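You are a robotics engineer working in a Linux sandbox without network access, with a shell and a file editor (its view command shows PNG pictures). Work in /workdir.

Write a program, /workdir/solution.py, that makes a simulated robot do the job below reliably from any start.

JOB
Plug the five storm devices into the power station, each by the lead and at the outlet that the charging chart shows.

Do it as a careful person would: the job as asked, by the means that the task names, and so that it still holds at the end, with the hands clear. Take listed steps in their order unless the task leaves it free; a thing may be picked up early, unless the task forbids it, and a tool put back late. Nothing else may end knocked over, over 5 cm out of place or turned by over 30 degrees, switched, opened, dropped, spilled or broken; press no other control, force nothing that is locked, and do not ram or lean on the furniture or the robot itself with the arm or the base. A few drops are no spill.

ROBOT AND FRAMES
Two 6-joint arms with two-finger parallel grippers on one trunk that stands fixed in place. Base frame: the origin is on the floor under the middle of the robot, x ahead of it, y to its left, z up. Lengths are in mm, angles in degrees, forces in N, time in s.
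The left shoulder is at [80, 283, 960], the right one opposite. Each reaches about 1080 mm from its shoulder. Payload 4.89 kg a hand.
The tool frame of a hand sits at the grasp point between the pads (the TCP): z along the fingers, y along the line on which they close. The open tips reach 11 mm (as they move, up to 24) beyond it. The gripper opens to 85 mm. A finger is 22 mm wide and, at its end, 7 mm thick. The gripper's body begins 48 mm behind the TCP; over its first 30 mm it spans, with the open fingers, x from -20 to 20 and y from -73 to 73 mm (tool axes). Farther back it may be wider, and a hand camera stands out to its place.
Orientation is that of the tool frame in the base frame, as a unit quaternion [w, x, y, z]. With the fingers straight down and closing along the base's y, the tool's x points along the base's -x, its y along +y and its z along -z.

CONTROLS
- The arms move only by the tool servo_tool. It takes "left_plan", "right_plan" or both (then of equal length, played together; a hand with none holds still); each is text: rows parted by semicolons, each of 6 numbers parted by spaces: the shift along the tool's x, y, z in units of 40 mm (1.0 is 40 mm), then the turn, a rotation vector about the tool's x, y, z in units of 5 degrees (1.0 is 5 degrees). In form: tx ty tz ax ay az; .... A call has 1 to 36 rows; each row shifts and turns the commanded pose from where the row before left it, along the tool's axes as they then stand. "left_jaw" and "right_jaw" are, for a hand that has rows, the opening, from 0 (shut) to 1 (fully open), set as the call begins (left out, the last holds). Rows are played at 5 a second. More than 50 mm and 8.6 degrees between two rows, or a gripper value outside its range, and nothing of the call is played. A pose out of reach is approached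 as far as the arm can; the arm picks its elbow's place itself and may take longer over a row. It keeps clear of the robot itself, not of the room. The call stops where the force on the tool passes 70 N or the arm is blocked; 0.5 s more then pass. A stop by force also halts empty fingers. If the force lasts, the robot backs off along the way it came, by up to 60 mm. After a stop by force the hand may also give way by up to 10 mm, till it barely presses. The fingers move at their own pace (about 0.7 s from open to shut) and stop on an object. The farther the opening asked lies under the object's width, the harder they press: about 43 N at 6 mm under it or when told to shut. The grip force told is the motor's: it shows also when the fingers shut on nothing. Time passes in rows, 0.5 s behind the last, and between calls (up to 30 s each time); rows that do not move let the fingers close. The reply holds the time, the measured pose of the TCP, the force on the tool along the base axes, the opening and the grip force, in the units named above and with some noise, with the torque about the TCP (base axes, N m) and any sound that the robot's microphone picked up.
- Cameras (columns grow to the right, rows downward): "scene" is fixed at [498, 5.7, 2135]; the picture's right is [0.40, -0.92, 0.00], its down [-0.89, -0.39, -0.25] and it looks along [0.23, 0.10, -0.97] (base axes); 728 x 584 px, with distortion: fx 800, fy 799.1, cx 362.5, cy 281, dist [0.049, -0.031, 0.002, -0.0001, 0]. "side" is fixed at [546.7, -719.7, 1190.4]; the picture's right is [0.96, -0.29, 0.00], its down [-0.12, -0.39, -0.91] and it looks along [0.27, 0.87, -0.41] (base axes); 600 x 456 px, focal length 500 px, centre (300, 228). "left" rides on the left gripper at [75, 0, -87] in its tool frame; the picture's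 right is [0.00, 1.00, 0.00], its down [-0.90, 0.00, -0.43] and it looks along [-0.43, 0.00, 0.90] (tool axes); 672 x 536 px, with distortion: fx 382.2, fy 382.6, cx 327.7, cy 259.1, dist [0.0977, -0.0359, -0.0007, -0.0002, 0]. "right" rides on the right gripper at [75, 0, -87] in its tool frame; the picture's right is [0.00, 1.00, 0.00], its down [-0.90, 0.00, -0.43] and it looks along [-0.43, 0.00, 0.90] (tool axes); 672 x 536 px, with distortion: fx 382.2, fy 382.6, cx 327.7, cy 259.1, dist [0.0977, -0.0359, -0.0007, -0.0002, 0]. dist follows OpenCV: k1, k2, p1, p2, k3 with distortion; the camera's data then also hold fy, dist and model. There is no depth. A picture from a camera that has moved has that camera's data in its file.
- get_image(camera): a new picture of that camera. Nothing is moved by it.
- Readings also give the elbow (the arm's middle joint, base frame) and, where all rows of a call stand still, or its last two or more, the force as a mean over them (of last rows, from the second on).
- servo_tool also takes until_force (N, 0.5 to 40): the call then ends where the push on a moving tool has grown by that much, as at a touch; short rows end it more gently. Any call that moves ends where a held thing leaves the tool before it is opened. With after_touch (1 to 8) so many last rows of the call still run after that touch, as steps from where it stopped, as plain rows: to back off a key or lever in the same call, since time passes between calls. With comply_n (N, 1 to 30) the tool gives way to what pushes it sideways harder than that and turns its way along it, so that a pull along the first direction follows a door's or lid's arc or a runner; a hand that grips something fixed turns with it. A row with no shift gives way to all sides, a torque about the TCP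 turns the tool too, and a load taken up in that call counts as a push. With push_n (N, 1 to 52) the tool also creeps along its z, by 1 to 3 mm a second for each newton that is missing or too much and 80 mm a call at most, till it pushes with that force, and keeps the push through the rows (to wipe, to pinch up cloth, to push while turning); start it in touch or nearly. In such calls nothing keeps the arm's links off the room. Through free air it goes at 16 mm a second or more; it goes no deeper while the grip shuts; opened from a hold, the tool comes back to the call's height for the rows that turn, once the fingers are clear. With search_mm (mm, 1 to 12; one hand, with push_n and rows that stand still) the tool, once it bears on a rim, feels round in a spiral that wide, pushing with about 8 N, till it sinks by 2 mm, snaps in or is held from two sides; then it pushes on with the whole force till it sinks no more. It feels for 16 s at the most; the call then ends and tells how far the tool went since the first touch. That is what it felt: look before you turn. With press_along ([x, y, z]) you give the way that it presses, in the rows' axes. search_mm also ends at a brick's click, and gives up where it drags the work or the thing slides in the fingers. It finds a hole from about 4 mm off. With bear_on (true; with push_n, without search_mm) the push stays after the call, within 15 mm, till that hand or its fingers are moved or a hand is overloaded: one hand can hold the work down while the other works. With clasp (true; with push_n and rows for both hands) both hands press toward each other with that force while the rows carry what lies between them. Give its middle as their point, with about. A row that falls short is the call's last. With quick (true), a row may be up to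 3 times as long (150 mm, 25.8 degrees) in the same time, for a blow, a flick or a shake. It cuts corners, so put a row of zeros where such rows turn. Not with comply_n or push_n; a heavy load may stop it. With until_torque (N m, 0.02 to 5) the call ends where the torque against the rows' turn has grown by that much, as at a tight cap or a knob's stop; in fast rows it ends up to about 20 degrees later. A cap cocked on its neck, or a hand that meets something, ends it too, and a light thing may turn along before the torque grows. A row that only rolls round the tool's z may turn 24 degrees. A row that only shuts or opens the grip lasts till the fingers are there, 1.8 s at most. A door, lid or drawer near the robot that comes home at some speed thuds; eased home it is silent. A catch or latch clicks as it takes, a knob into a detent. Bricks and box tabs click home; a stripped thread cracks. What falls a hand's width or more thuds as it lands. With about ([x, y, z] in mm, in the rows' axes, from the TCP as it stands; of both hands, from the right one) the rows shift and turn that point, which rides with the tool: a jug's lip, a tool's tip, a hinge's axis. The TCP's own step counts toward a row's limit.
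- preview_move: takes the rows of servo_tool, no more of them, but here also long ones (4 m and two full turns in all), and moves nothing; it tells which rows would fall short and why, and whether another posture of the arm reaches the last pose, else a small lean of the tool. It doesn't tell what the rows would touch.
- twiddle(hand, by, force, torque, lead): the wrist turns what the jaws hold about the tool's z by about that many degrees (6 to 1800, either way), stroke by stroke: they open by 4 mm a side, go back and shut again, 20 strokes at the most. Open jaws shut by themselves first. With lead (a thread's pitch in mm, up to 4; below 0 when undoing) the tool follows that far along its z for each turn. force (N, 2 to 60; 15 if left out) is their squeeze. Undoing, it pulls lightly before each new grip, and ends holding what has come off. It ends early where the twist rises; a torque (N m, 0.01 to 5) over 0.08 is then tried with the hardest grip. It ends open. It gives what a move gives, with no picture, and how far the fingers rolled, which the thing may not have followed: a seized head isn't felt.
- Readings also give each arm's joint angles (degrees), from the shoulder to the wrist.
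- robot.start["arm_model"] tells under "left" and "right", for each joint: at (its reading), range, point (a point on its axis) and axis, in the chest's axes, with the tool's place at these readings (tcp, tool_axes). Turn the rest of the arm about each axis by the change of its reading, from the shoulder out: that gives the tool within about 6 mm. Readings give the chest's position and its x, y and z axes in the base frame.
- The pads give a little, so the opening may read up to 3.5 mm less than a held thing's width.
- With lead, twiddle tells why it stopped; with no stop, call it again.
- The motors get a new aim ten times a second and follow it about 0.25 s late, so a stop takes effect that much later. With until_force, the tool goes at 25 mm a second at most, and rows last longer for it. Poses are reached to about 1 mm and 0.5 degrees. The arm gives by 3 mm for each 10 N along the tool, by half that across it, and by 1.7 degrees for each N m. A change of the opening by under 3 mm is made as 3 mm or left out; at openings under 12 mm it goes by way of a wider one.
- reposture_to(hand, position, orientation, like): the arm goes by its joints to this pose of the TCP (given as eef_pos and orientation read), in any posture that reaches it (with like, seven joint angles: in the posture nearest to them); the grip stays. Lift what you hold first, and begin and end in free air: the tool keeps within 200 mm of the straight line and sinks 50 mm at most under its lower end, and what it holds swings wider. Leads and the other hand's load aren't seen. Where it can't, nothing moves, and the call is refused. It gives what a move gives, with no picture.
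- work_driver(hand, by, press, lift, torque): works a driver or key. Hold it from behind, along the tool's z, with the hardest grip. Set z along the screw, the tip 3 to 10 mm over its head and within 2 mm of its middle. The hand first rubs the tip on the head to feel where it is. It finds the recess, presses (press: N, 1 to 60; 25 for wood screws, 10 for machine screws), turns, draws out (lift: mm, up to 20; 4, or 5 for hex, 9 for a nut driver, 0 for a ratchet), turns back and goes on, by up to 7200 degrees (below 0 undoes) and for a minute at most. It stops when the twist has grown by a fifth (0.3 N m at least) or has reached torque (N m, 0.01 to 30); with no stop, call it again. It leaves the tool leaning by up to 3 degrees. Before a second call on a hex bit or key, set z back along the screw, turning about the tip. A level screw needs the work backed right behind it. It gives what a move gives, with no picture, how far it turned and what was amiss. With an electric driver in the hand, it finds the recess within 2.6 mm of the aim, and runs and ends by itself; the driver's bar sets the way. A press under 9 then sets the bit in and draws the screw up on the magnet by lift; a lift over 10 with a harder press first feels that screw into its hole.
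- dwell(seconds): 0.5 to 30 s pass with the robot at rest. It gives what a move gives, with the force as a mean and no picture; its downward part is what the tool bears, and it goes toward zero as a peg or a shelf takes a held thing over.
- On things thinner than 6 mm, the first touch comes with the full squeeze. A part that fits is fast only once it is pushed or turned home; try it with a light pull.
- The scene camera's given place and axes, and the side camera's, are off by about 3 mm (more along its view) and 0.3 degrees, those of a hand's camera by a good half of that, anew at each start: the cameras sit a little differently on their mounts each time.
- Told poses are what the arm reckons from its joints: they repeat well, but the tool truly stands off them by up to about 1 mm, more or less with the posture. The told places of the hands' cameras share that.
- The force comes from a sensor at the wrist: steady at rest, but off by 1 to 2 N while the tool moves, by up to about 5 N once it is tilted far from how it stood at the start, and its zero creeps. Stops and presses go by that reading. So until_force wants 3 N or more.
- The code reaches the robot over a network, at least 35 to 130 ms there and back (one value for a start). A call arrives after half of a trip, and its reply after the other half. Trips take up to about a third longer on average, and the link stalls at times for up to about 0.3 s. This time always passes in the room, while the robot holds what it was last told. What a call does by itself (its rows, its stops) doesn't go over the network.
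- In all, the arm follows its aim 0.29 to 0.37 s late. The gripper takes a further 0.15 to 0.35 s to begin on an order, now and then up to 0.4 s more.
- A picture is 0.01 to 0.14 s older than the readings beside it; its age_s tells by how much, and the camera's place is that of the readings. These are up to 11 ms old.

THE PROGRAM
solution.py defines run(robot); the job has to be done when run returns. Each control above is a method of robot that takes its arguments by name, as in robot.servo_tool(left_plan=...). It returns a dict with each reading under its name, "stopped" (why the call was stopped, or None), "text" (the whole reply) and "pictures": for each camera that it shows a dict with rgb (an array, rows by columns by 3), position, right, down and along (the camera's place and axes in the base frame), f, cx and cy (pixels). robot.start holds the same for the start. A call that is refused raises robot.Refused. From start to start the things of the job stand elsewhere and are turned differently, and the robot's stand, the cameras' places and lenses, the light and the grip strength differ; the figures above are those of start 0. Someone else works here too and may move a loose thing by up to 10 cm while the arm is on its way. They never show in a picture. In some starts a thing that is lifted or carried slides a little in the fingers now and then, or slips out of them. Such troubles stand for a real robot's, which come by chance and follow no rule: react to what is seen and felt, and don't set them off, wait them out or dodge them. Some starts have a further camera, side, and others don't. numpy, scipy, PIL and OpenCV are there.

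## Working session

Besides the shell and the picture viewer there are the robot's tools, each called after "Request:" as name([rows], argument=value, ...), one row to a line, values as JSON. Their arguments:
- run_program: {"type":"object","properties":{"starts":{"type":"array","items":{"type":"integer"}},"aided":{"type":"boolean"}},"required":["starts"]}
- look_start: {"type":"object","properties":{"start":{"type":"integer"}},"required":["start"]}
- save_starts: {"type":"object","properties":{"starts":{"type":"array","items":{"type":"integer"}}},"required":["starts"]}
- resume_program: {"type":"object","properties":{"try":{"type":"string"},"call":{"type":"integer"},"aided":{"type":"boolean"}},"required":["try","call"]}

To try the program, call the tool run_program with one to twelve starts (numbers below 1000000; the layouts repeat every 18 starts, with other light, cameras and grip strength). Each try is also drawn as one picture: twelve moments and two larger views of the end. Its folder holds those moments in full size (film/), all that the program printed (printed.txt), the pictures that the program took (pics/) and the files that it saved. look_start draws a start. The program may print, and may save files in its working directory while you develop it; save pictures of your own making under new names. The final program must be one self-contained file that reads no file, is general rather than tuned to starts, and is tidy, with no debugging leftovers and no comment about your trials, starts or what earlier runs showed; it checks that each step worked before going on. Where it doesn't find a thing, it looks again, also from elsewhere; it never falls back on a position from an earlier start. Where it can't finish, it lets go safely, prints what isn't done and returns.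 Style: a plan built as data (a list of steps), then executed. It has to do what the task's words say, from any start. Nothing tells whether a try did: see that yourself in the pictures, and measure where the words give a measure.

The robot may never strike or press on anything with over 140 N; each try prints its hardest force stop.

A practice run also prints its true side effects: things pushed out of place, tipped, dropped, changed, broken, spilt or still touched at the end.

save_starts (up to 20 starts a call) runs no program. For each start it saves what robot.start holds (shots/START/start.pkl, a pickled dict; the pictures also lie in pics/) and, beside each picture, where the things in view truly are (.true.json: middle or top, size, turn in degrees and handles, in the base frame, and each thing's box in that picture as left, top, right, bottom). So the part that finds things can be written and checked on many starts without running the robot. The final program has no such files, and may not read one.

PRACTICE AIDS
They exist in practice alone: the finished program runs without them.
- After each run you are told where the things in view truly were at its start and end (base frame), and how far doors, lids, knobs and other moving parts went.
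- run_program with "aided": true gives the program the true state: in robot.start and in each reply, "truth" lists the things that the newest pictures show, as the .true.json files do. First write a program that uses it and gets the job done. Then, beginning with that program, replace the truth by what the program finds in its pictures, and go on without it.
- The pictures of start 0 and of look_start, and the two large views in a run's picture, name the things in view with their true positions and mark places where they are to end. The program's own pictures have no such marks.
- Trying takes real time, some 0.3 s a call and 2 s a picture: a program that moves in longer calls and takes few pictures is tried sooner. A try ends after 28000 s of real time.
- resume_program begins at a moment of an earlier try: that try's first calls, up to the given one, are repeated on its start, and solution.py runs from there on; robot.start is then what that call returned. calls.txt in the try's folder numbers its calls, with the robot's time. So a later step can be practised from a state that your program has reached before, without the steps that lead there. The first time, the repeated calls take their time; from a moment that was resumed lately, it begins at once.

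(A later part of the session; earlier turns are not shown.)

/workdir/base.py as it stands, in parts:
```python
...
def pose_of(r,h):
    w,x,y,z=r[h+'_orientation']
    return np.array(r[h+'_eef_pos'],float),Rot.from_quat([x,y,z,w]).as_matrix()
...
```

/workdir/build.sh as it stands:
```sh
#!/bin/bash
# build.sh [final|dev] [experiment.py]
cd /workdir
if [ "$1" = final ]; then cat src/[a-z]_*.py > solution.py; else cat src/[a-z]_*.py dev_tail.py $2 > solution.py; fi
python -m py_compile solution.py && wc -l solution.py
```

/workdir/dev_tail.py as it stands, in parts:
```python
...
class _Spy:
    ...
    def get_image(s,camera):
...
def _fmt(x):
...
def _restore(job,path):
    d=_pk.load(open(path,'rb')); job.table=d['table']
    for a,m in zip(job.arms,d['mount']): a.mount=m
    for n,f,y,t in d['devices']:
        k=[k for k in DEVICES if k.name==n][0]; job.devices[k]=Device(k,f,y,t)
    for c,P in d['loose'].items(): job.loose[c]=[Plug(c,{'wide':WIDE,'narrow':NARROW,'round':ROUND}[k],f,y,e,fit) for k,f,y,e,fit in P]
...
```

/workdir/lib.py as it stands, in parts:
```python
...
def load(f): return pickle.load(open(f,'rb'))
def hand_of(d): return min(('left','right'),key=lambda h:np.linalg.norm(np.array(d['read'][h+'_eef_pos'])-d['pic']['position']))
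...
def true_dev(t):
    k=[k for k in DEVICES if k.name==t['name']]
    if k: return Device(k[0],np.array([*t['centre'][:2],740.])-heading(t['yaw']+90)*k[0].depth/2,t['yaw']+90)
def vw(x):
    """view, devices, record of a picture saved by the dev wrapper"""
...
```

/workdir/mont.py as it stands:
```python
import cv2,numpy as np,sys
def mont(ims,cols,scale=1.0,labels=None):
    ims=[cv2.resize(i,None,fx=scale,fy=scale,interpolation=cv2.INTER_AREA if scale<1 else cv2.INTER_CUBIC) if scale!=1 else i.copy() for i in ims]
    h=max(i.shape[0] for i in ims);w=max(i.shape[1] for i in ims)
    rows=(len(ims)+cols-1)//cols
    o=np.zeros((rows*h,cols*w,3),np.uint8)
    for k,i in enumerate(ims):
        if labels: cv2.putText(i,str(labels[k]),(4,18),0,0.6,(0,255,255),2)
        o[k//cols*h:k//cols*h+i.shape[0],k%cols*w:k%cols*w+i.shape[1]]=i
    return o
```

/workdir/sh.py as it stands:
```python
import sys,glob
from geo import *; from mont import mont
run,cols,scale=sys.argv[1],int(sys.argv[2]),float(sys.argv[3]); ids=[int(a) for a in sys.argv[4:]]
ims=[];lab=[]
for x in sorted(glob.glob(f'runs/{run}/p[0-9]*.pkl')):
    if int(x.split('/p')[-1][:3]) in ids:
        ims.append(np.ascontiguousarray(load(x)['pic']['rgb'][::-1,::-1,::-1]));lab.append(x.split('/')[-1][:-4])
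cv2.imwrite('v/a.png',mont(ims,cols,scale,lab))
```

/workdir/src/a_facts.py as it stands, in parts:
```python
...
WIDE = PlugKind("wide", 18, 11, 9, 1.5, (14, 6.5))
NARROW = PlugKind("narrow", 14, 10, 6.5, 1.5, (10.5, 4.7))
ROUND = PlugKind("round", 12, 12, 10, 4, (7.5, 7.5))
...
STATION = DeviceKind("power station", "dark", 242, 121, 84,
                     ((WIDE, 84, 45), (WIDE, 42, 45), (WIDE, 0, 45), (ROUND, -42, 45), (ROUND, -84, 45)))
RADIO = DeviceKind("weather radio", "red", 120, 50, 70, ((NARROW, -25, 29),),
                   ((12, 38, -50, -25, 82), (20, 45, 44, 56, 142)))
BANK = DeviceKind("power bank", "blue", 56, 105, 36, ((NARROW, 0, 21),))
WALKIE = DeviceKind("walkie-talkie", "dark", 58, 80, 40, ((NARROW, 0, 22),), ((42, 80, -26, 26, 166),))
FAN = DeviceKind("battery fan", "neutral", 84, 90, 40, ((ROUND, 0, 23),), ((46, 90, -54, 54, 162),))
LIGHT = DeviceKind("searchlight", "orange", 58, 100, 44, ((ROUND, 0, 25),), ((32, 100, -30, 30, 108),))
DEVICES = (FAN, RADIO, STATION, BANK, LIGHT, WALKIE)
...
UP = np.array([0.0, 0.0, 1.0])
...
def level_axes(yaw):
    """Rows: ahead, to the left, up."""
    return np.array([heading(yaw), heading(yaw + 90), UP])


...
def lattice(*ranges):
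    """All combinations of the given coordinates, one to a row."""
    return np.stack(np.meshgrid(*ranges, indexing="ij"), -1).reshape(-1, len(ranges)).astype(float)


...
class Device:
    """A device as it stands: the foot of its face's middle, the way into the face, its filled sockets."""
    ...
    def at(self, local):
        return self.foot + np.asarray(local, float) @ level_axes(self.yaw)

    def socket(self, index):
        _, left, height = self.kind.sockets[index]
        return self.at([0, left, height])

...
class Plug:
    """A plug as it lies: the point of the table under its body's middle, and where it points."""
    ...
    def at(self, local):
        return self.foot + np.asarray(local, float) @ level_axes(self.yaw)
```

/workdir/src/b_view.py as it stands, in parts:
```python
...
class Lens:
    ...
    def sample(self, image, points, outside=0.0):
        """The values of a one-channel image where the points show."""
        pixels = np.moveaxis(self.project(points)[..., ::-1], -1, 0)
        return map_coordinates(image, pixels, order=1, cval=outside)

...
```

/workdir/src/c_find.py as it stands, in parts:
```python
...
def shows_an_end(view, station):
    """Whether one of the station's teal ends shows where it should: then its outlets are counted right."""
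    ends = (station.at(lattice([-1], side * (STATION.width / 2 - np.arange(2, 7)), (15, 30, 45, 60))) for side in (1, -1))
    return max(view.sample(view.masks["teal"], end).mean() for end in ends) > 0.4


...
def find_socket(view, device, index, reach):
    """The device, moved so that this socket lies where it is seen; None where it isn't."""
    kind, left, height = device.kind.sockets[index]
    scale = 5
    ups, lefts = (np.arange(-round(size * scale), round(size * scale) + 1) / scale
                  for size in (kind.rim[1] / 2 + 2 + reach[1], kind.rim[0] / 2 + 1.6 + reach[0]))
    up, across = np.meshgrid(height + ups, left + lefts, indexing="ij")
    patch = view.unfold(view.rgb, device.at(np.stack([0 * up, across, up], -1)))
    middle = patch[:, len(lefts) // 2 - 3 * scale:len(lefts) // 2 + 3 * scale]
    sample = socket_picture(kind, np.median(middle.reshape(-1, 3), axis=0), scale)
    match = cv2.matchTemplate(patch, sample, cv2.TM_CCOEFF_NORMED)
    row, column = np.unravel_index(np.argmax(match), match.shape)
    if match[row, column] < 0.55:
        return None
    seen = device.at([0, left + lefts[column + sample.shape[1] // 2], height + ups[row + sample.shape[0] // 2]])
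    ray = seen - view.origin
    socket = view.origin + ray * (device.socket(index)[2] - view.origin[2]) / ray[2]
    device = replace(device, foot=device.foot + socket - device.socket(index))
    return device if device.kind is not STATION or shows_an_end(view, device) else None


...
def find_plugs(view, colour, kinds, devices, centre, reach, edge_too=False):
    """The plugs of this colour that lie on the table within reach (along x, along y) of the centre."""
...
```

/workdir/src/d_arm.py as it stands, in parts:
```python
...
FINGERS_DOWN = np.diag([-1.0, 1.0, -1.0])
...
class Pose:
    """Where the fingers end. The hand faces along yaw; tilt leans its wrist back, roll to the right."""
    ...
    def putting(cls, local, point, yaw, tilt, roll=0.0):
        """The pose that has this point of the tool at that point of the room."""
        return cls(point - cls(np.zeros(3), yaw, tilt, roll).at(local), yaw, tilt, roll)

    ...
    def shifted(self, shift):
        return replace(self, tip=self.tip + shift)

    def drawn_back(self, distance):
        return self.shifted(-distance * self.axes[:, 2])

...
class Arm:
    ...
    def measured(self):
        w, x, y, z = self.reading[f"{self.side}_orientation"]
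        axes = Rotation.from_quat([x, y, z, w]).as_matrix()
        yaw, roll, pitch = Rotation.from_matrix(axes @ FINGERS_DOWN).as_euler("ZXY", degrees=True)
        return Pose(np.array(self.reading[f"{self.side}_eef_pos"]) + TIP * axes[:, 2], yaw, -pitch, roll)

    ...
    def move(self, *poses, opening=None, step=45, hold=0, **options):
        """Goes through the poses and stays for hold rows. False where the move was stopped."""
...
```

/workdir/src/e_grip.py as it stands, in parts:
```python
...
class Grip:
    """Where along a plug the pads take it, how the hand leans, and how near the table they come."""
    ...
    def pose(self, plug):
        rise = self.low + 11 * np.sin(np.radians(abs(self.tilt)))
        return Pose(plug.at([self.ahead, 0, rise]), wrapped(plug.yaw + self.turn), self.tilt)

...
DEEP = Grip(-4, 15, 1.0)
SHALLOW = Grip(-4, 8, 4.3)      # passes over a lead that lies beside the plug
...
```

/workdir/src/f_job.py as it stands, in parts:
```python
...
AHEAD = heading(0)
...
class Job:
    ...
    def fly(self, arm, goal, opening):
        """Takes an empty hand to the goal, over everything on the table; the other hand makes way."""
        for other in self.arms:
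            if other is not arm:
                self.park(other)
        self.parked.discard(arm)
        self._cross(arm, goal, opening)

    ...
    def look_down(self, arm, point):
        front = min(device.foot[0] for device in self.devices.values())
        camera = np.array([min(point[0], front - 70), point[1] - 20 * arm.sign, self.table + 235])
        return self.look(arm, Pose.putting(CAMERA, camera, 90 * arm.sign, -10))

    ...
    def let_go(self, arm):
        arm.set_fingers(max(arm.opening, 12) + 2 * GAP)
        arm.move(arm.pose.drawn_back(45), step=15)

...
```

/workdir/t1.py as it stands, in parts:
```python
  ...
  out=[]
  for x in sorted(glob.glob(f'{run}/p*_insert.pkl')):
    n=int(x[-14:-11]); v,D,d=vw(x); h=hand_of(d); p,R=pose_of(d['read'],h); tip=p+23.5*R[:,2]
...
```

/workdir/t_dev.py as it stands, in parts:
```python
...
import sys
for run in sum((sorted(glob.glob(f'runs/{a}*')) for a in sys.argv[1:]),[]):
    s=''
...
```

View /workdir/v/a.png

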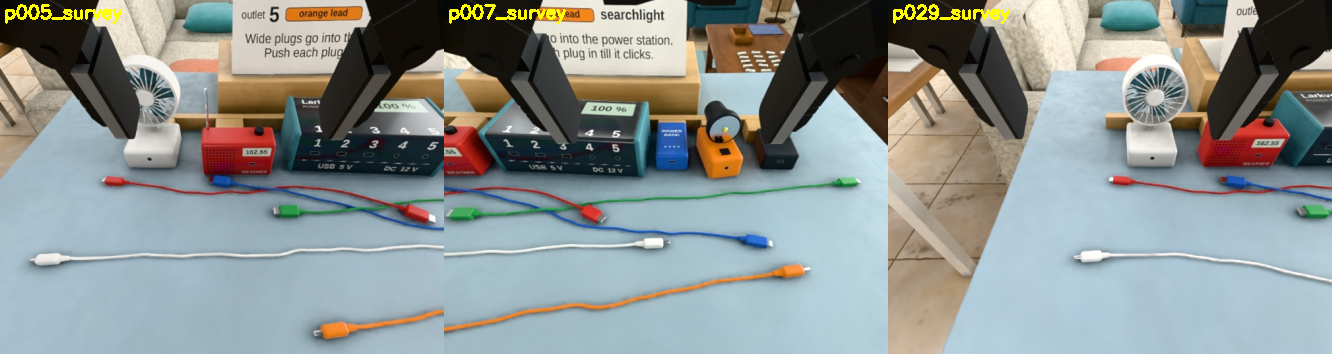

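```bash
cd /workdir; python - <<'E'
from lib import *
for n in (25,26,27,28,65,66,70,71,72,77):
    v,D,d=vw(f'runs/022_start27/p{n:03d}')
    print(n,[(t['centre'],t['yaw'],t['tilt']) for t in d['truth'] if 'blue narrow' in t['name']])
E
python sh.py 022_start27 3 0.66 65 70 72
```

```text
25 [([721.0, -315.0, 749.0], -175.0, 74)]
26 [([838.0, 11.0, 791.0], -91.0, 75)]
27 [([720.0, -312.0, 752.0], -169.0, 60)]
28 [([720.0, -312.0, 752.0], -169.0, 60)]
65 [([710.0, -303.0, 747.0], 176.0, 90)]
66 [([736.0, -288.0, 747.0], 138.0, 90)]
70 [([706.0, -350.0, 748.0], -136.0, 90)]
71 [([685.0, -367.0, 751.0], -162.0, 82)]
72 [([685.0, -367.0, 751.0], -162.0, 82)]
77 [([687.0, -360.0, 750.0], -161.0, 83)]
```

View /workdir/v/a.png

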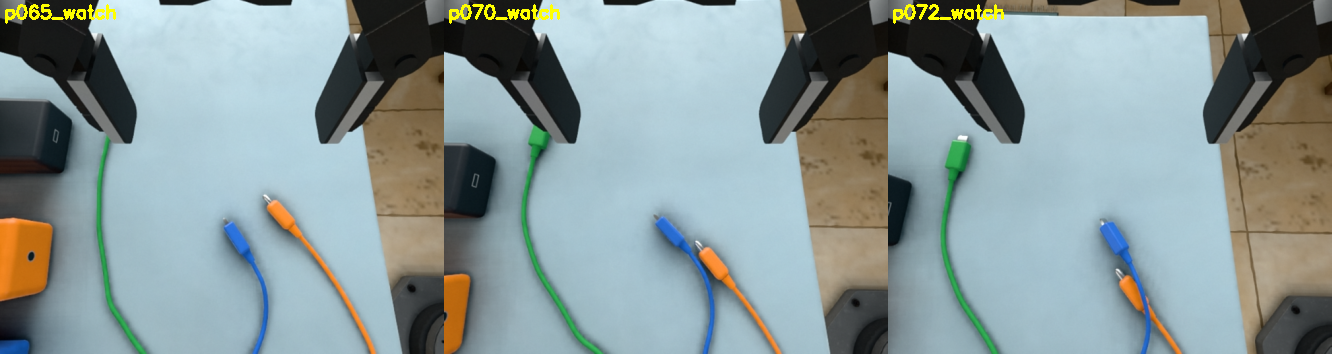

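```bash
cd /workdir; for r in 022_start21 022_start33; do grep -A1 "press_home  -> True" runs/$r/log.txt | grep "^     8\|^     9" | sed 's/^ *//' | python -c "
import sys,re
for l in sys.stdin:
    P=re.findall(r'(\d+\.\d)\((-?\d+),(-?\d+),(-?\d+)\)(\*?)',l); e=float(P[-1][0])
    print(' '.join(f'{float(p[0])-e:.1f}({-int(p[1])},{p[3]})' for p in P))
"; done
```

```text
-10.5(0,0) -8.5(0,0) -6.9(2,2) -5.9(4,2) -5.0(8,4) -3.9(9,4) -3.0(14,5) 0.0(10,3)
-14.7(0,-0) -12.8(0,0) -10.7(-1,0) -9.1(-1,-0) -7.3(2,-1) -6.5(4,0) -6.1(8,1) -4.2(11,0) -3.7(14,2) 0.0(9,1)
-13.9(0,-0) -11.6(-1,-0) -10.0(0,0) -8.4(2,2) -7.6(5,2) -6.6(10,3) -5.9(12,3) -5.2(14,4) -1.9(14,4) 0.0(15,3)
-15.0(0,0) -12.9(0,-0) -11.2(0,0) -9.3(0,0) -7.9(2,1) -6.3(5,2) -5.6(8,2) -4.7(11,3) -3.6(15,4) -0.9(13,5) 0.0(13,4)
-13.7(0,-0) -11.7(0,-0) -9.5(0,-0) -7.8(2,2) -6.5(4,2) -5.6(7,2) -4.8(9,3) -1.9(7,2) 0.0(8,3)
-8.7(0,0) -7.1(0,-0) -5.3(0,3) -4.0(3,3) -3.3(7,4) -2.0(10,4) 0.0(8,4)
-9.5(0,2) -7.5(0,2) -5.7(3,2) -4.8(5,3) -4.0(8,4) -2.5(10,4) 0.0(9,4)
-8.8(0,-1) -6.5(0,-0) -5.0(1,2) -4.3(5,3) -3.6(8,3) -2.5(10,4) 0.0(9,4)
-10.9(1,2) -8.7(1,2) -7.5(3,2) -6.6(6,4) -5.5(9,4) -4.5(11,4) -3.8(16,6) -3.1(21,6) 0.0(18,5)
-11.7(0,-0) -9.6(0,-0) -7.9(1,1) -6.7(3,2) -4.9(4,2) -3.9(9,4) -1.9(8,3) 0.0(8,4)
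-14.3(0,0) -12.0(0,-1) -10.3(0,-1) -9.0(2,-0) -8.9(8,1) -8.8(14,2) -5.4(14,5) -5.0(16,4) -2.2(12,3) 0.0(13,3)
-12.7(1,-1) -10.7(1,-0) -8.6(1,1) -7.0(3,1) -6.2(6,0) -5.2(10,2) -4.5(14,3) -1.9(14,3) 0.0(15,3)
-12.9(0,-1) -11.1(0,-0) -9.1(0,-0) -7.6(4,1) -7.6(8,1) -7.6(14,4) -4.0(10,4) -3.2(15,5) -2.7(20,6) 0.0(18,5)
-14.3(0,-0) -12.3(0,-0) -10.3(0,-0) -8.4(1,1) -7.7(4,1) -6.4(8,3) -5.8(13,4) -5.1(17,4) -4.7(20,4) -4.0(25,5) -3.7(30,8) 0.0(27,7)
-10.3(0,-1) -8.3(0,0) -7.1(4,2) -6.3(6,2) -4.5(9,2) -3.8(11,3) -3.0(14,4) 0.0(11,4)
-8.3(1,0) -6.6(3,-0) -6.0(5,1) -5.2(10,2) -4.2(12,2) -3.2(15,2) 0.0(12,1)
-13.1(1,0) -10.9(0,-0) -9.0(0,-0) -7.2(2,0) -6.4(5,-0) -5.0(8,2) -4.2(12,2) -2.3(12,3) 0.0(11,2)
-13.2(1,0) -11.1(1,-0) -9.0(2,-0) -8.2(5,0) -7.1(8,1) -6.6(10,1) -5.1(15,2) -5.0(18,3) -3.9(23,6) 0.0(17,4)
```

```bash
cd /workdir; cat > t_hand.py <<'E'
from lib import *
import sys
# true place of the held plug relative to the fingers' ends (level axes), less what the grip should give
for run in sum((sorted(glob.glob(f'runs/{a}*')) for a in sys.argv[1:]),[]):
  s=''
  for x in sorted(glob.glob(f'{run}/p*_insert.pkl')):
    d=load(x); h=hand_of(d); p,R=pose_of(d['read'],h); tip=p+23.5*R[:,2]
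    T=[t for t in d['truth'] or [] if 'plug' in t['name']]
    if not T: continue
    t=min(T,key=lambda t:np.linalg.norm(np.array(t['centre'])-tip))
    yaw,roll,pitch=Rotation.from_matrix(R@FINGERS_DOWN).as_euler('ZXY',degrees=True)
    g=DEEP if -pitch>12 else SHALLOW; k={'wide':WIDE,'narrow':NARROW,'round':ROUND}[t['name'].split()[1]]
    e=level_axes(yaw)@(t['centre']-tip)-[-g.ahead+0*(k.pin-10)/2,0,k.height/2-g.low-11*np.sin(np.radians(g.tilt))]
    s+=f" |{h[0]}{k.name[0]}{'D' if g is DEEP else 'S'} {e[0]:.0f},{e[1]:.0f},{e[2]:.0f} p{t['tilt']-90}"
  print(run[5:],s.replace('-0','0'))
E
python t_hand.py 021 022
```

```text
021_start19  |lwD -1,0,0 p0 |rwD 1,0,0 p0 |rrD 1,-1,0 p1 |rrD -1,0,0 p0 |rnD 1,0,1 p0 |lnD -1,-1,-1 p1 |rnD 0,0,0 p1 |lrD 0,0,-1 p0 |rrD 3,0,0 p0
021_start34  |lwD 0,0,0 p1 |lwS 1,0,-2 p0 |rwS -1,1,0 p-1 |rrD 1,0,-1 p1 |rrD 3,0,0 p0 |rnD 0,0,-1 p0 |lnD -2,0,0 p0 |rnD 0,0,0 p0 |lrD 0,-1,1 p0 |rrD 1,0,0 p0
022_start20  |lwS -1,0,1 p0 |lwD 0,0,0 p0 |lwS 1,0,2 p-1 |rwD 1,0,0 p0 |rrD -1,0,1 p-1 |rrS 2,0,1 p4 |rnD -1,-1,1 p0 |rnD -1,0,0 p0 |rnD -1,0,1 p0 |rnD -2,0,0 p0 |lnD -3,0,0 p0 |lnD -2,0,0 p0 |lnD -2,0,0 p0 |rnD -1,0,0 p1 |rnD -2,0,1 p0 |rnD -2,0,1 p0 |rnD -2,0,0 p0 |lrD 1,0,1 p0 |rrD 1,0,-1 p0
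022_start21  |lwD 0,-1,0 p0 |rwD -1,1,-1 p4 |rwD 0,0,0 p1 |rrD -1,0,1 p0 |rrD 1,0,1 p0 |rnD -1,0,1 p-1 |lnD -2,-1,-1 p0 |rnD -2,0,0 p0 |lrD 1,-1,-1 p0 |rrD 1,0,0 p0
022_start23  |lwS 1,0,0 p0 |lwS 2,1,-1 p4 |rwS -1,0,-1 p0 |rrD 1,0,-4 p4 |rrD -2,0,-1 p1 |rnD -1,-1,-2 p0 |lnD -1,0,0 p-3 |lnD -2,0,3 p-10 |lnD -2,0,3 p-11 |lnD -1,0,3 p-11 |rnD -2,0,-2 p0 |lrD 0,0,0 p0 |rrD 2,0,-3 p0
022_start27  |rnD 0,-1,-1 p0 |rnD 0,0,4 p-15 |lwD 1,0,1 p-5 |lwD 2,0,1 p0 |lwD 0,0,0 p0 |rwD 0,-1,-1 p0 |rrD 0,0,-1 p-1 |rrD 1,-1,-1 p0 |lnD 0,-1,1 p0 |lnD 1,0,1 p0 |lnD 1,-1,1 p0 |rnD 1,-1,0 p0 |rnD 0,0,0 p0 |rnD -1,-1,0 p0 |lrD 1,0,-1 p0 |rrD 1,0,0 p0
022_start29  |lwD 0,-1,-1 p1 |lwD -2,-1,-2 p0 |lwD -1,0,-1 p0 |rnS 0,0,0 p0 |rnD 0,0,1 p0 |rnD -1,-1,0 p0 |rnD -1,-1,0 p0 |lnD 0,-1,0 p0 |rnD 1,0,-2 p0 |lrD 2,0,-1 p3 |lrD 0,-1,-1 p0 |rrD 3,-1,-2 p0
022_start33  |lnD -1,0,0 p-5 |lnD -2,1,-1 p0 |lnD -3,1,-1 p0 |lnD -2,0,-1 p0 |lwS -1,0,-1 p0 |lwS 1,0,0 p1 |lrD 0,0,1 p2 |lrS 1,0,1 p2 |lnD 0,0,0 p0 |rnD 0,0,-1 p0 |lrD 2,0,1 p0 |rrD 1,-1,-1 p0
```

```bash
cd /workdir; mkdir -p ex; cat > ex/e1.py <<'E'
def T(r,name):
    return [(t['centre'],t['yaw'],t['tilt']) for t in r.get('truth') or [] if name in t['name']]
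def experiment(robot):
    job=Job(robot); job.table=740.8; arm=job.arms[0]
    def show(tag):
        r=robot.get_image(camera='left'); print(tag,arm.measured().tip,arm.opening,arm.force,T(r,'green wide'))
    show('start')
    p=arm.pose
    arm.move(p,p.shifted(14*UP),step=8); show('lift')
    place=Plug('green',WIDE,np.array([793.1,94.8,740.8]),100); pose=Grip(8,4,4.3,0).pose(place)
    arm.move(pose.shifted(14*UP),step=20); show('over')
    # precision of free moves
    arm.move(pose.shifted(0.5*UP),step=3,until_force=8); show('down')
    job.let_go(arm)
    for tip,yaw,tilt in (((700,300,800),90,15),((800,60,800),0,15),((700,-100,800),-90,15),((800,330,800),0,15)):
        g=Pose(np.array(tip,float),yaw,tilt); arm.move(g.shifted(60*UP),g,step=25,hold=2); s=''
        for i in range(4):
            m=arm.measured(); s+=f' {m.tip-g.tip}{np.round(m.angles-g.angles,2)}'
            arm.pose=m; arm.move(g,hold=2)
        print(s)
    s=''
    for i in range(1,8):
        h=g.shifted(2*i*AHEAD); arm.move(h,hold=2); s+=f' {arm.measured().tip-h.tip}'
    print(s)
E
./build.sh dev ex/e1.py
```

```text
1197 solution.py
```

Request:
resume_program(try="022_start29", call=216, aided=true)

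```text
start 29: the program ran to its end; ended at 472 s after 36 calls; force stops 0; side effects: none; picture: runs/023_start29/film.png
truly, at the start (base frame, mm): red lead middle [781.0, 174.0, 743.0]; red wide plug middle [774.0, -67.0, 747.0], turned 177.0 degrees; red narrow plug middle [783.0, 415.0, 745.0], turned 0.0 degrees; blue lead middle [748.0, -26.0, 742.0]; blue wide plug middle [696.0, 240.0, 746.0], turned 14.0 degrees; blue narrow plug middle [798.0, -292.0, 745.0], turned -169.0 degrees; green lead middle [809.0, -235.0, 742.0]; green wide plug middle [764.0, 63.0, 745.0], turned 9.0 degrees; green narrow plug middle [856.0, -531.0, 745.0], turned -171.0 degrees; white lead middle [693.0, 62.0, 743.0]; white round plug middle [665.0, -238.0, 746.0], turned 176.0 degrees; white round plug middle [720.0, 363.0, 746.0], turned -5.0 degrees; orange lead middle [681.0, -189.0, 742.0]; orange round plug middle [647.0, 30.0, 746.0], turned 9.0 degrees; orange round plug middle [717.0, -408.0, 746.0], turned -171.0 degrees; power bank middle [895.0, -202.0, 758.0], turned -95.0 degrees
truly, at the end (base frame, mm): red lead middle [747.0, 164.0, 754.0]; red wide plug middle [856.0, 75.0, 786.0], turned -89.0 degrees; red narrow plug middle [789.0, 370.0, 745.0], turned -15.0 degrees; blue lead middle [737.0, -33.0, 749.0]; blue wide plug middle [856.0, 33.0, 785.0], turned -90.0 degrees; blue narrow plug middle [786.0, -254.0, 745.0], turned -154.0 degrees; green lead middle [810.0, -234.0, 742.0]; green wide plug middle [767.0, 65.0, 745.0], turned 7.0 degrees; green narrow plug middle [856.0, -531.0, 745.0], turned -171.0 degrees; white lead middle [692.0, 62.0, 743.0]; white round plug middle [665.0, -238.0, 746.0], turned 176.0 degrees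; white round plug middle [720.0, 363.0, 746.0], turned -5.0 degrees; orange lead middle [681.0, -189.0, 742.0]; orange round plug middle [647.0, 30.0, 746.0], turned 9.0 degrees; orange round plug middle [717.0, -408.0, 746.0], turned -171.0 degrees; battery fan middle [916.0, 332.0, 821.0], turned -90.0 degrees
start [761.8  71.6 748.8] 18.0 [0.2 1.3 6. ] [([763.0, 64.0, 746.0], 11.0, 90)]
lift [761.2  72.1 760.2] 2.4 [-0.8 -0.3 -0.6] [([767.0, 65.0, 745.0], 7.0, 90)]
over [791.2 102.6 757.6] 2.4 [-0.5 -0.1  0. ] [([767.0, 65.0, 745.0], 7.0, 90)]
down [791.5 102.6 744.5] 2.4 [-0.3 -0.5  0.7] [([767.0, 65.0, 745.0], 7.0, 90)]
 [-0.6  0.1 -2.3][-0.2  0.1  0. ] [ 0.8  0.4 -0.1][-0.2  0.1  0. ] [-0.5 -0.1 -0.4][ 0.2 -0.4 -0. ] [ 0.4 -0.5  0.7][-0.1  0.2  0.1]
 [0.8 0.8 0. ][0.1 0.1 0.2] [-0.3 -0.4 -0.2][ 0.2  0.2 -0.3] [-0.4 -0.5 -0.1][-0.3  0.1  0.2] [0.2 0.9 1. ][ 0.2 -0.4  0.1]
 [-0.3 -0.3 -0.4][-0.2  0.2 -0.1] [ 0.7 -0.  -0.2][-0.1  0.1  0.5] [-0.1 -0.2  0.5][ 0.5 -0.3 -0.1] [-0.4 -0.3 -0.5][-0.2  0.2 -0.1]
 [0.  0.5 0.6][ 0.1 -0.2 -0.2] [ 0.2 -0.1 -0.3][0.2 0.1 0.4] [ 0.3 -0.1 -0.3][-0.3  0.3  0.1] [ 0.2 -0.5  0.7][ 0.1 -0.2 -0.1]
 [ 0.2  0.1 -0.3] [ 0.1  0.5 -0.1] [ 0.   0.5 -0.4] [-0.3  0.8 -0.1] [-0.3  0.6 -0. ] [0.  0.2 0.2] [-0.6  0.7 -0.2]
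connected  {} t 471.5 pics 4 wall 76
```

```bash
cd /workdir; cat > ex/e2.py <<'E'
def T(r,name):
    return [(t['centre'],t['yaw'],t['tilt']) for t in r.get('truth') or [] if name in t['name']]
def experiment(robot):
    job=Job(robot); _restore(job,'/workdir/runs/022_start29/s0204.pkl'); arm=job.arms[0]
    job.parked.add(job.arms[1])
    def show(tag,name):
        r=robot.get_image(camera='left'); print(tag,arm.measured().tip,arm.opening,arm.force,T(r,name))
    def drag(point,way,name,yaw=0,tilt=15,push=4):
        start=Pose.putting([6,0,0],np.array(point,float),yaw,tilt)
        job.fly(arm,start.drawn_back(40),0); arm.move(start.drawn_back(10),step=12,hold=2); show('above',name)
        arm.move(start.shifted(-8*UP),step=2,until_force=3); show('touch',name)
        p=arm.pose
        arm.move(p.shifted(np.array(way,float)),step=5,push_n=push); show('dragged',name)
        arm.move(arm.pose.shifted(40*UP),step=15); show('up',name)
    v=job.look_down(arm,np.array([800,20,740.]))
    # a point of the green lead, well behind the plug
    g=lattice(np.arange(780,860,1),[-30],[743]); m=v.sample(v.masks['green'],g); x=g[m>0.5,0].mean(); print('lead at',x)
    drag([x,-30,744.5],[-60,-40,0],'green wide')
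    v=job.look_down(arm,np.array([800,20,740.]))
    for colour,kind,c in (('green',WIDE,(800,20)),('orange',ROUND,(647,30))):
        v=job.look_down(arm,np.array([*c,740.]))
        p=find_plugs(v,colour,(kind,),job.devices.values(),c,(100,100))[0]; print(_fmt(p))
        drag(p.at([0,0,kind.height]),[-50,0,0] if kind is WIDE else [40,0,0],colour+' '+kind.name)
E
./build.sh dev ex/e2.py
```

```text
1196 solution.py
```

Request:
resume_program(try="022_start29", call=226, aided=true)

```text
start 29: the program ran to its end; ended at 484 s after 37 calls; force stops 0; side effects: none; picture: runs/024_start29/film.png
truly, at the start (base frame, mm): red lead middle [781.0, 174.0, 743.0]; red wide plug middle [774.0, -67.0, 747.0], turned 177.0 degrees; red narrow plug middle [783.0, 415.0, 745.0], turned 0.0 degrees; blue lead middle [748.0, -26.0, 742.0]; blue wide plug middle [696.0, 240.0, 746.0], turned 14.0 degrees; blue narrow plug middle [798.0, -292.0, 745.0], turned -169.0 degrees; green lead middle [809.0, -235.0, 742.0]; green wide plug middle [764.0, 63.0, 745.0], turned 9.0 degrees; green narrow plug middle [856.0, -531.0, 745.0], turned -171.0 degrees; white lead middle [693.0, 62.0, 743.0]; white round plug middle [665.0, -238.0, 746.0], turned 176.0 degrees; white round plug middle [720.0, 363.0, 746.0], turned -5.0 degrees; orange lead middle [681.0, -189.0, 742.0]; orange round plug middle [647.0, 30.0, 746.0], turned 9.0 degrees; orange round plug middle [717.0, -408.0, 746.0], turned -171.0 degrees; power bank middle [895.0, -202.0, 758.0], turned -95.0 degrees
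truly, at the end (base frame, mm): red lead middle [746.0, 164.0, 754.0]; red wide plug middle [856.0, 75.0, 786.0], turned -89.0 degrees; red narrow plug middle [789.0, 371.0, 745.0], turned -16.0 degrees; blue lead middle [733.0, -34.0, 750.0]; blue wide plug middle [855.0, 33.0, 785.0], turned -91.0 degrees; blue narrow plug middle [786.0, -253.0, 745.0], turned -153.0 degrees; green lead middle [794.0, -253.0, 742.0]; green wide plug middle [772.0, 19.0, 745.0], turned -39.0 degrees; green narrow plug middle [857.0, -539.0, 745.0], turned 178.0 degrees; white lead middle [692.0, 62.0, 743.0]; white round plug middle [665.0, -238.0, 746.0], turned 176.0 degrees; white round plug middle [720.0, 363.0, 746.0], turned -5.0 degrees; orange lead middle [681.0, -190.0, 742.0]; orange round plug middle [650.0, 30.0, 746.0], turned 8.0 degrees; orange round plug middle [717.0, -409.0, 746.0], turned -171.0 degrees; power station middle [930.0, -9.0, 782.0], turned -90.0 degrees
lead at 811.0
above [813.8 -29.4 755.4] 0.0 [-0.5 -0.4 -0.1] [([855.0, 65.0, 745.0], -27.0, 90)]
touch [816.1 -29.1 745.7] 0.0 [-0.7 -0.5  1.8] [([855.0, 65.0, 745.0], -27.0, 90)]
dragged [760.  -68.7 745. ] 0.0 [3.4 1.9 7.6] [([813.0, 18.0, 745.0], -39.0, 90)]
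up [757.6 -69.9 780.9] 0.0 [-0.4 -0.7 -0.3] [([813.0, 18.0, 745.0], -39.0, 90)]
<green wide [814.1  17.7] 51 fit 0.89>
above [818.1  17.6 763.4] 0.0 [-0.6 -0.7  0.4] [([813.0, 18.0, 745.0], -39.0, 90)]
touch [819.8  18.1 754.2] 0.0 [-0.3 -0.9  0.6] [([813.0, 18.0, 745.0], -39.0, 90)]
dragged [773.2  17.9 754.3] 0.0 [ 4.4 -1.   8.7] [([772.0, 19.0, 746.0], -40.0, 91)]
up [770.9  18.1 789.1] 0.0 [-0.2 -0.5 -0.1] [([772.0, 19.0, 745.0], -39.0, 90)]
<orange round [648.5  29.6] 99 fit 0.68>
above [652.   29.5 764.6] 0.0 [-0.6 -1.   0.2] [([647.0, 30.0, 746.0], 9.0, 90), ([717.0, -408.0, 746.0], -171.0, 90)]
touch [653.1  29.3 755.2] 0.0 [-0.3 -0.4  1.8] [([647.0, 29.0, 746.0], 9.0, 90), ([717.0, -409.0, 746.0], -171.0, 90)]
dragged [694.9  29.7 747.7] 0.0 [-0.8 -0.6 -0.3] [([650.0, 30.0, 746.0], 8.0, 90), ([717.0, -409.0, 746.0], -171.0, 90)]
up [695.1  29.8 787.4] 0.0 [ 0.1 -0.6  0.1] [([650.0, 30.0, 746.0], 8.0, 90), ([717.0, -409.0, 746.0], -171.0, 90)]
connected  {} t 483.5 pics 16 wall 81
```

```bash
cd /workdir; python lg.py 022_start20 "weather radio" "walkie" -f | grep -v "touch\|shut\|stopped" | cut -c1-330; python - <<'E'
from lib import *
for run in sorted(glob.glob('runs/02[0-2]*')):
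    R=[];S=[]
    for x in sorted(glob.glob(run+'/p[0-9]*.pkl')):
        d=load(x)
        for t in d.get('truth') or []:
            if t['name']=='weather radio' and (not R or R[-1]!=(*t['centre'][:2],t['yaw']+90)): R.append((*t['centre'][:2],t['yaw']+90))
            if t['name']=='power station': S.append(t['centre'][1])
    print(run[5:],S[:1],' '.join('%d,%d,%d'%r for r in R))
E
```

```text
== red weather radio 0 #441 t 782.5
 sight -> <weather radio [868.7 174.1] 0.2> [#445 p61]
 watch -> <red narrow [707.5 336.7] 101 fit 0.84> [#447 p62]
 grasp left grip(-4,15,1.0,0.0) -> <hold left open 14.0 F [0.1 -0.3 2.1]> [#453 p62]
 press_home -> False [#470 p63]
 847.9(-4,-1,1) 848.1(-10,-2,3) 848.8(-13,-4,3) 849.2(-20,-5,3) 849.4(-22,-7,4) 850.1(-26,-9,4) 850.6(-30,-11,5) 851.5(-34,-13,5) 852.5(-36,-18,6) 852.8(-38,-18,6) 854.2(-41,-22,7)
 lay_down <hold left open 22.1 F [0.2 0. 0.2]> <red narrow [707.5 336.7] 101 fit 0.84> -> None [#476 p63]
 insert -> False [#476 p63]
 sight -> <weather radio [868.5 170.2] 5.7> [#479 p64]
 watch -> <red narrow [706.9 341.6] 74 fit 0.83> [#481 p65]
 grasp left grip(-4,15,1.0,0.0) -> <hold left open 14.0 F [0. 0.1 1.7]> [#487 p65]
 press_home -> False [#502 p66]
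 849.3(-8,-2,1) 849.3(-11,-3,2) 849.5(-15,-4,3) 850.4(-20,-6,4) 850.5(-23,-9,3) 851.6(-28,-12,5) 852.1(-31,-14,6) 852.4(-35,-16,6) 852.9(-39,-19,8)
 lay_down <hold left open 22.1 F [0.1 0.4 0.1]> <red narrow [706.9 341.6] 74 fit 0.83> -> None [#508 p66]
 insert -> False [#508 p66]
 sight -> <weather radio [868.2 167.1] 9.2> [#511 p67]
 watch -> <red narrow [704.5 343. ] 64 fit 0.83> [#513 p68]
 grasp left grip(-4,15,1.0,0.0) -> <hold left open 14.0 F [0.1 0.5 1.8]> [#519 p68]
 ! #531 left ['heard: snap'] F [-11.7, -6.6, 5.0] at [851.3, 137.5, 790.3]
 press_home -> True [#531 p69]
 850.5(-3,-1,3) 851.5(-6,-2,4) 851.8(-10,-2,4) 853.4(-12,-4,5) 854.4(-15,-5,6) 857.2(-12,-7,5)*
 insert -> True [#534 p69]
 is_plugged red weather radio 0 -> True [#537 p70]
 connect -> True [#537 p70]
020_start11 [-10.0] 879,200,-3
020_start14 [-20.0] 885,190,7
020_start15 [] 928,327,5
020_start17 [-17.0] 881,186,1
020_start30 [-15.0] 873,199,3
020_start32 [-20.0] 885,190,7
020_start5 [-30.0] 888,195,-1
020_start9 [-33.0] 878,182,0
021_start19 [-19.0] 895,195,0 896,195,0
021_start34 [-20.0] 895,195,0 896,195,0 895,195,-1
022_start20 [-32.0] 876,173,-7 896,175,0 895,173,6 895,172,10 893,172,13
022_start21 [-20.0] 895,195,0 896,195,0
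022_start23 [-30.0] 888,195,-1 896,195,0
022_start27 [-33.0] 878,182,0 896,182,0 895,181,2 895,181,4 894,180,6
022_start29 [-10.0] 879,200,-3 896,201,0 895,198,2
022_start33 [123.0] 928,327,5 946,326,0 945,326,4
```

```bash
cd /workdir; python - <<'E'
import re
s=open('src/a_facts.py').read()
s=s.replace("((WIDE, 84, 45), (WIDE, 42, 45), (WIDE, 0, 45), (ROUND, -42, 45), (ROUND, -84, 45))","((WIDE, 84, 46), (WIDE, 42, 46), (WIDE, 0, 46), (ROUND, -42, 46), (ROUND, -84, 46))")
s=s.replace("(NARROW, -25, 29)","(NARROW, -25, 30)").replace("(NARROW, 0, 22)","(NARROW, 0, 23)").replace("(NARROW, 0, 21)","(NARROW, 0, 22)").replace("(ROUND, 0, 25)","(ROUND, 0, 26)").replace("(ROUND, 0, 23)","(ROUND, 0, 24)")
open('src/a_facts.py','w').write(s)
s=open('src/c_find.py').read()
s=s.replace("""    device = replace(device, foot=device.foot + socket - device.socket(index))
    return device if device.kind is not STATION or shows_an_end(view, device) else None
""","""    return replace(device, foot=device.foot + socket - device.socket(index))
""")
open('src/c_find.py','w').write(s)
E
cat > t_gap.py <<'E'
from lib import *
import sys
# lateral socket error: from the sighting, and from the picture through the finger gap (both against the truth)
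for run in sum((sorted(glob.glob(f'runs/{a}*')) for a in sys.argv[1:]),[]):
  s=''
  for x in sorted(glob.glob(f'{run}/p*_insert.pkl')):
    v,D,d=vw(x); h=hand_of(d); p,R=pose_of(d['read'],h); tip=p+23.5*R[:,2]
    k,i=min(((k,i) for k in D for i in range(len(k.sockets))),key=lambda a:abs(D[a[0]].socket(a[1])[1]-tip[1]))
    TD=[true_dev(u) for u in d['truth'] or [] if u['name']==k.name]
    f=find_socket(v,D[k],i,(5,4))
    s+=f" |{h[0]}{k.name.split()[-1][:2]}{i+1} "+('NONE' if f is None else f"{(f.foot-D[k].foot)[0]:.1f},{(f.foot-D[k].foot)[1]:.1f}")+(f"({(TD[0].foot-D[k].foot)[1]:.1f})" if TD else '')
  print(run[5:],s)
E
python t_gap.py 021_start34 022_start2[013] 022_start33
```

```text
021_start34  |lst2 -2.9,0.2(-0.6) |lst1 -2.0,0.2(-0.7) |rst3 -2.0,0.2(0.4) |rst4 -2.6,-0.2(-0.0) |rst5 -2.9,0.2(0.1) |rba1 -2.5,0.2(-0.1) |lra1 -2.8,-0.2(-0.7) |rwa1 -2.2,-0.2(0.0) |lfa1 -3.2,-0.2(-0.9) |rse1 -2.9,0.6(0.4)
022_start20  |lst2 -1.8,0.2(0.5) |lst1 -2.3,0.2(0.7) |lst1 -1.6,0.4(0.6) |rst3 -2.9,0.2(0.1) |rst4 -2.3,-0.0(0.1) |rst5 -1.1,-0.0(-0.1) |rba1 -3.3,-0.4(-0.3) |rba1 -2.3,-0.0(-0.1) |rba1 -2.6,0.2(0.1) |rba1 -2.6,0.0(-0.3) |lra1 -2.3,0.2(0.9) |lra1 -3.0,-0.2(0.2) |lra1 -2.3,-0.3(0.6) |rwa1 -2.3,0.3(-0.6) |rwa1 -2.3,0.2(-0.4) |rwa1 -2.6,-0.0(-0.4) |rwa1 -2.7,-0.1(-0.4) |lfa1 -2.7,-0.2(-0.2) |rse1 -2.9,0.3(-1.0)
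022_start21  |lst2 -2.0,-0.0(-0.4) |rst1 -2.3,-0.4(-0.3) |rst3 -2.0,0.2(0.3) |rst4 -2.4,0.4(0.5) |rst5 -2.1,0.4(0.3) |rba1 -2.0,-0.0(-0.1) |lra1 -1.6,2.2(1.8) |rwa1 -1.9,0.2(0.7) |lfa1 -3.0,-0.1(-0.8) |rse1 -1.7,0.0(-0.4)
022_start23  |lst2 -1.8,-0.2(-0.8) |lst1 -1.7,0.0(-0.5) |rst3 -1.0,-0.2(-1.1) |rst4 -2.2,0.2(-0.9) |rst5 -2.2,-0.2(-1.1) |rba1 -1.8,0.2(-0.3) |lra1 -2.5,0.0(0.4) |lra1 -2.2,-0.4(0.1) |lra1 -2.6,-0.2(0.3) |lra1 -2.6,-0.2(0.3) |rwa1 -1.2,0.0(-0.4) |lfa1 -2.6,-0.5(0.3) |rse1 -1.5,0.0(-0.1)
022_start33  |lst2 -2.5,0.2(0.5) |lst2 -2.5,0.4(0.7) |lst2 -2.1,0.0(0.5) |lst2 -2.4,-0.4(0.3) |lst1 -1.3,0.2(0.5) |lst3 -1.5,0.0(0.2) |lst4 -2.7,0.3(0.4) |lst5 -1.6,0.0 |lra1 -2.6,0.4(0.8) |rwa1 -1.8,0.2(-0.0) |lfa1 -2.4,0.2(1.1) |rse1 -1.9,-0.0(-0.1)
```

```bash
cd /workdir; python - <<'E'
from lib import *
from collections import defaultdict
H=defaultdict(list)
for run in sorted(glob.glob('runs/02[1-2]*')):
    seen=set()
    for x in sorted(glob.glob(run+'/p[0-9]*_is_plugged.pkl')):
        d=load(x); D={[k for k in DEVICES if k.name==n][0]:(f,y,t) for n,f,y,t in d['devices']}
        for k,(f,y,tk) in D.items():
            for i in tk:
                s=Device(k,f,y).socket(i)
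                for t in d['truth'] or []:
                    if 'plug' in t['name'] and np.linalg.norm(np.array(t['centre'])-s+[14,0,0])<8 and (k,i) not in seen:
                        seen.add((k,i)); H[k.name,k.sockets[i][0].name].append((int(t['centre'][2]-740),t['tilt']-90))
for k,v in H.items(): print(k,round(np.mean([z+15*np.sin(np.radians(p)) for z,p in v]),2),' '.join(f'{z}/{p}' for z,p in v))
E
```

```text
('power station', 'wide') 45.98 46/-1 46/1 46/0 45/3 47/-2 45/2 46/1 46/0 46/1 45/4 46/0 45/2 45/3 46/0 45/3 45/2 46/0 46/-1 47/-2 46/1 45/4
('power station', 'round') 45.98 46/1 46/1 46/0 46/0 46/-1 45/3 46/1 46/1 45/3 46/-1 46/-1 46/0 45/3 45/4
('power bank', 'narrow') 21.89 21/3 21/3 22/0 22/0
('weather radio', 'narrow') 29.77 30/0 30/0 29/2 30/0 29/2 29/3 29/2
('walkie-talkie', 'narrow') 23.01 22/2 23/0 23/0 23/1 23/1 23/0 23/0
('battery fan', 'round') 24.01 24/0 24/0 24/1 24/-1 24/1 24/-1 24/1 23/3
('searchlight', 'round') 25.85 25/2 26/0 26/-1 26/0 26/0 25/2 26/0 26/0
```

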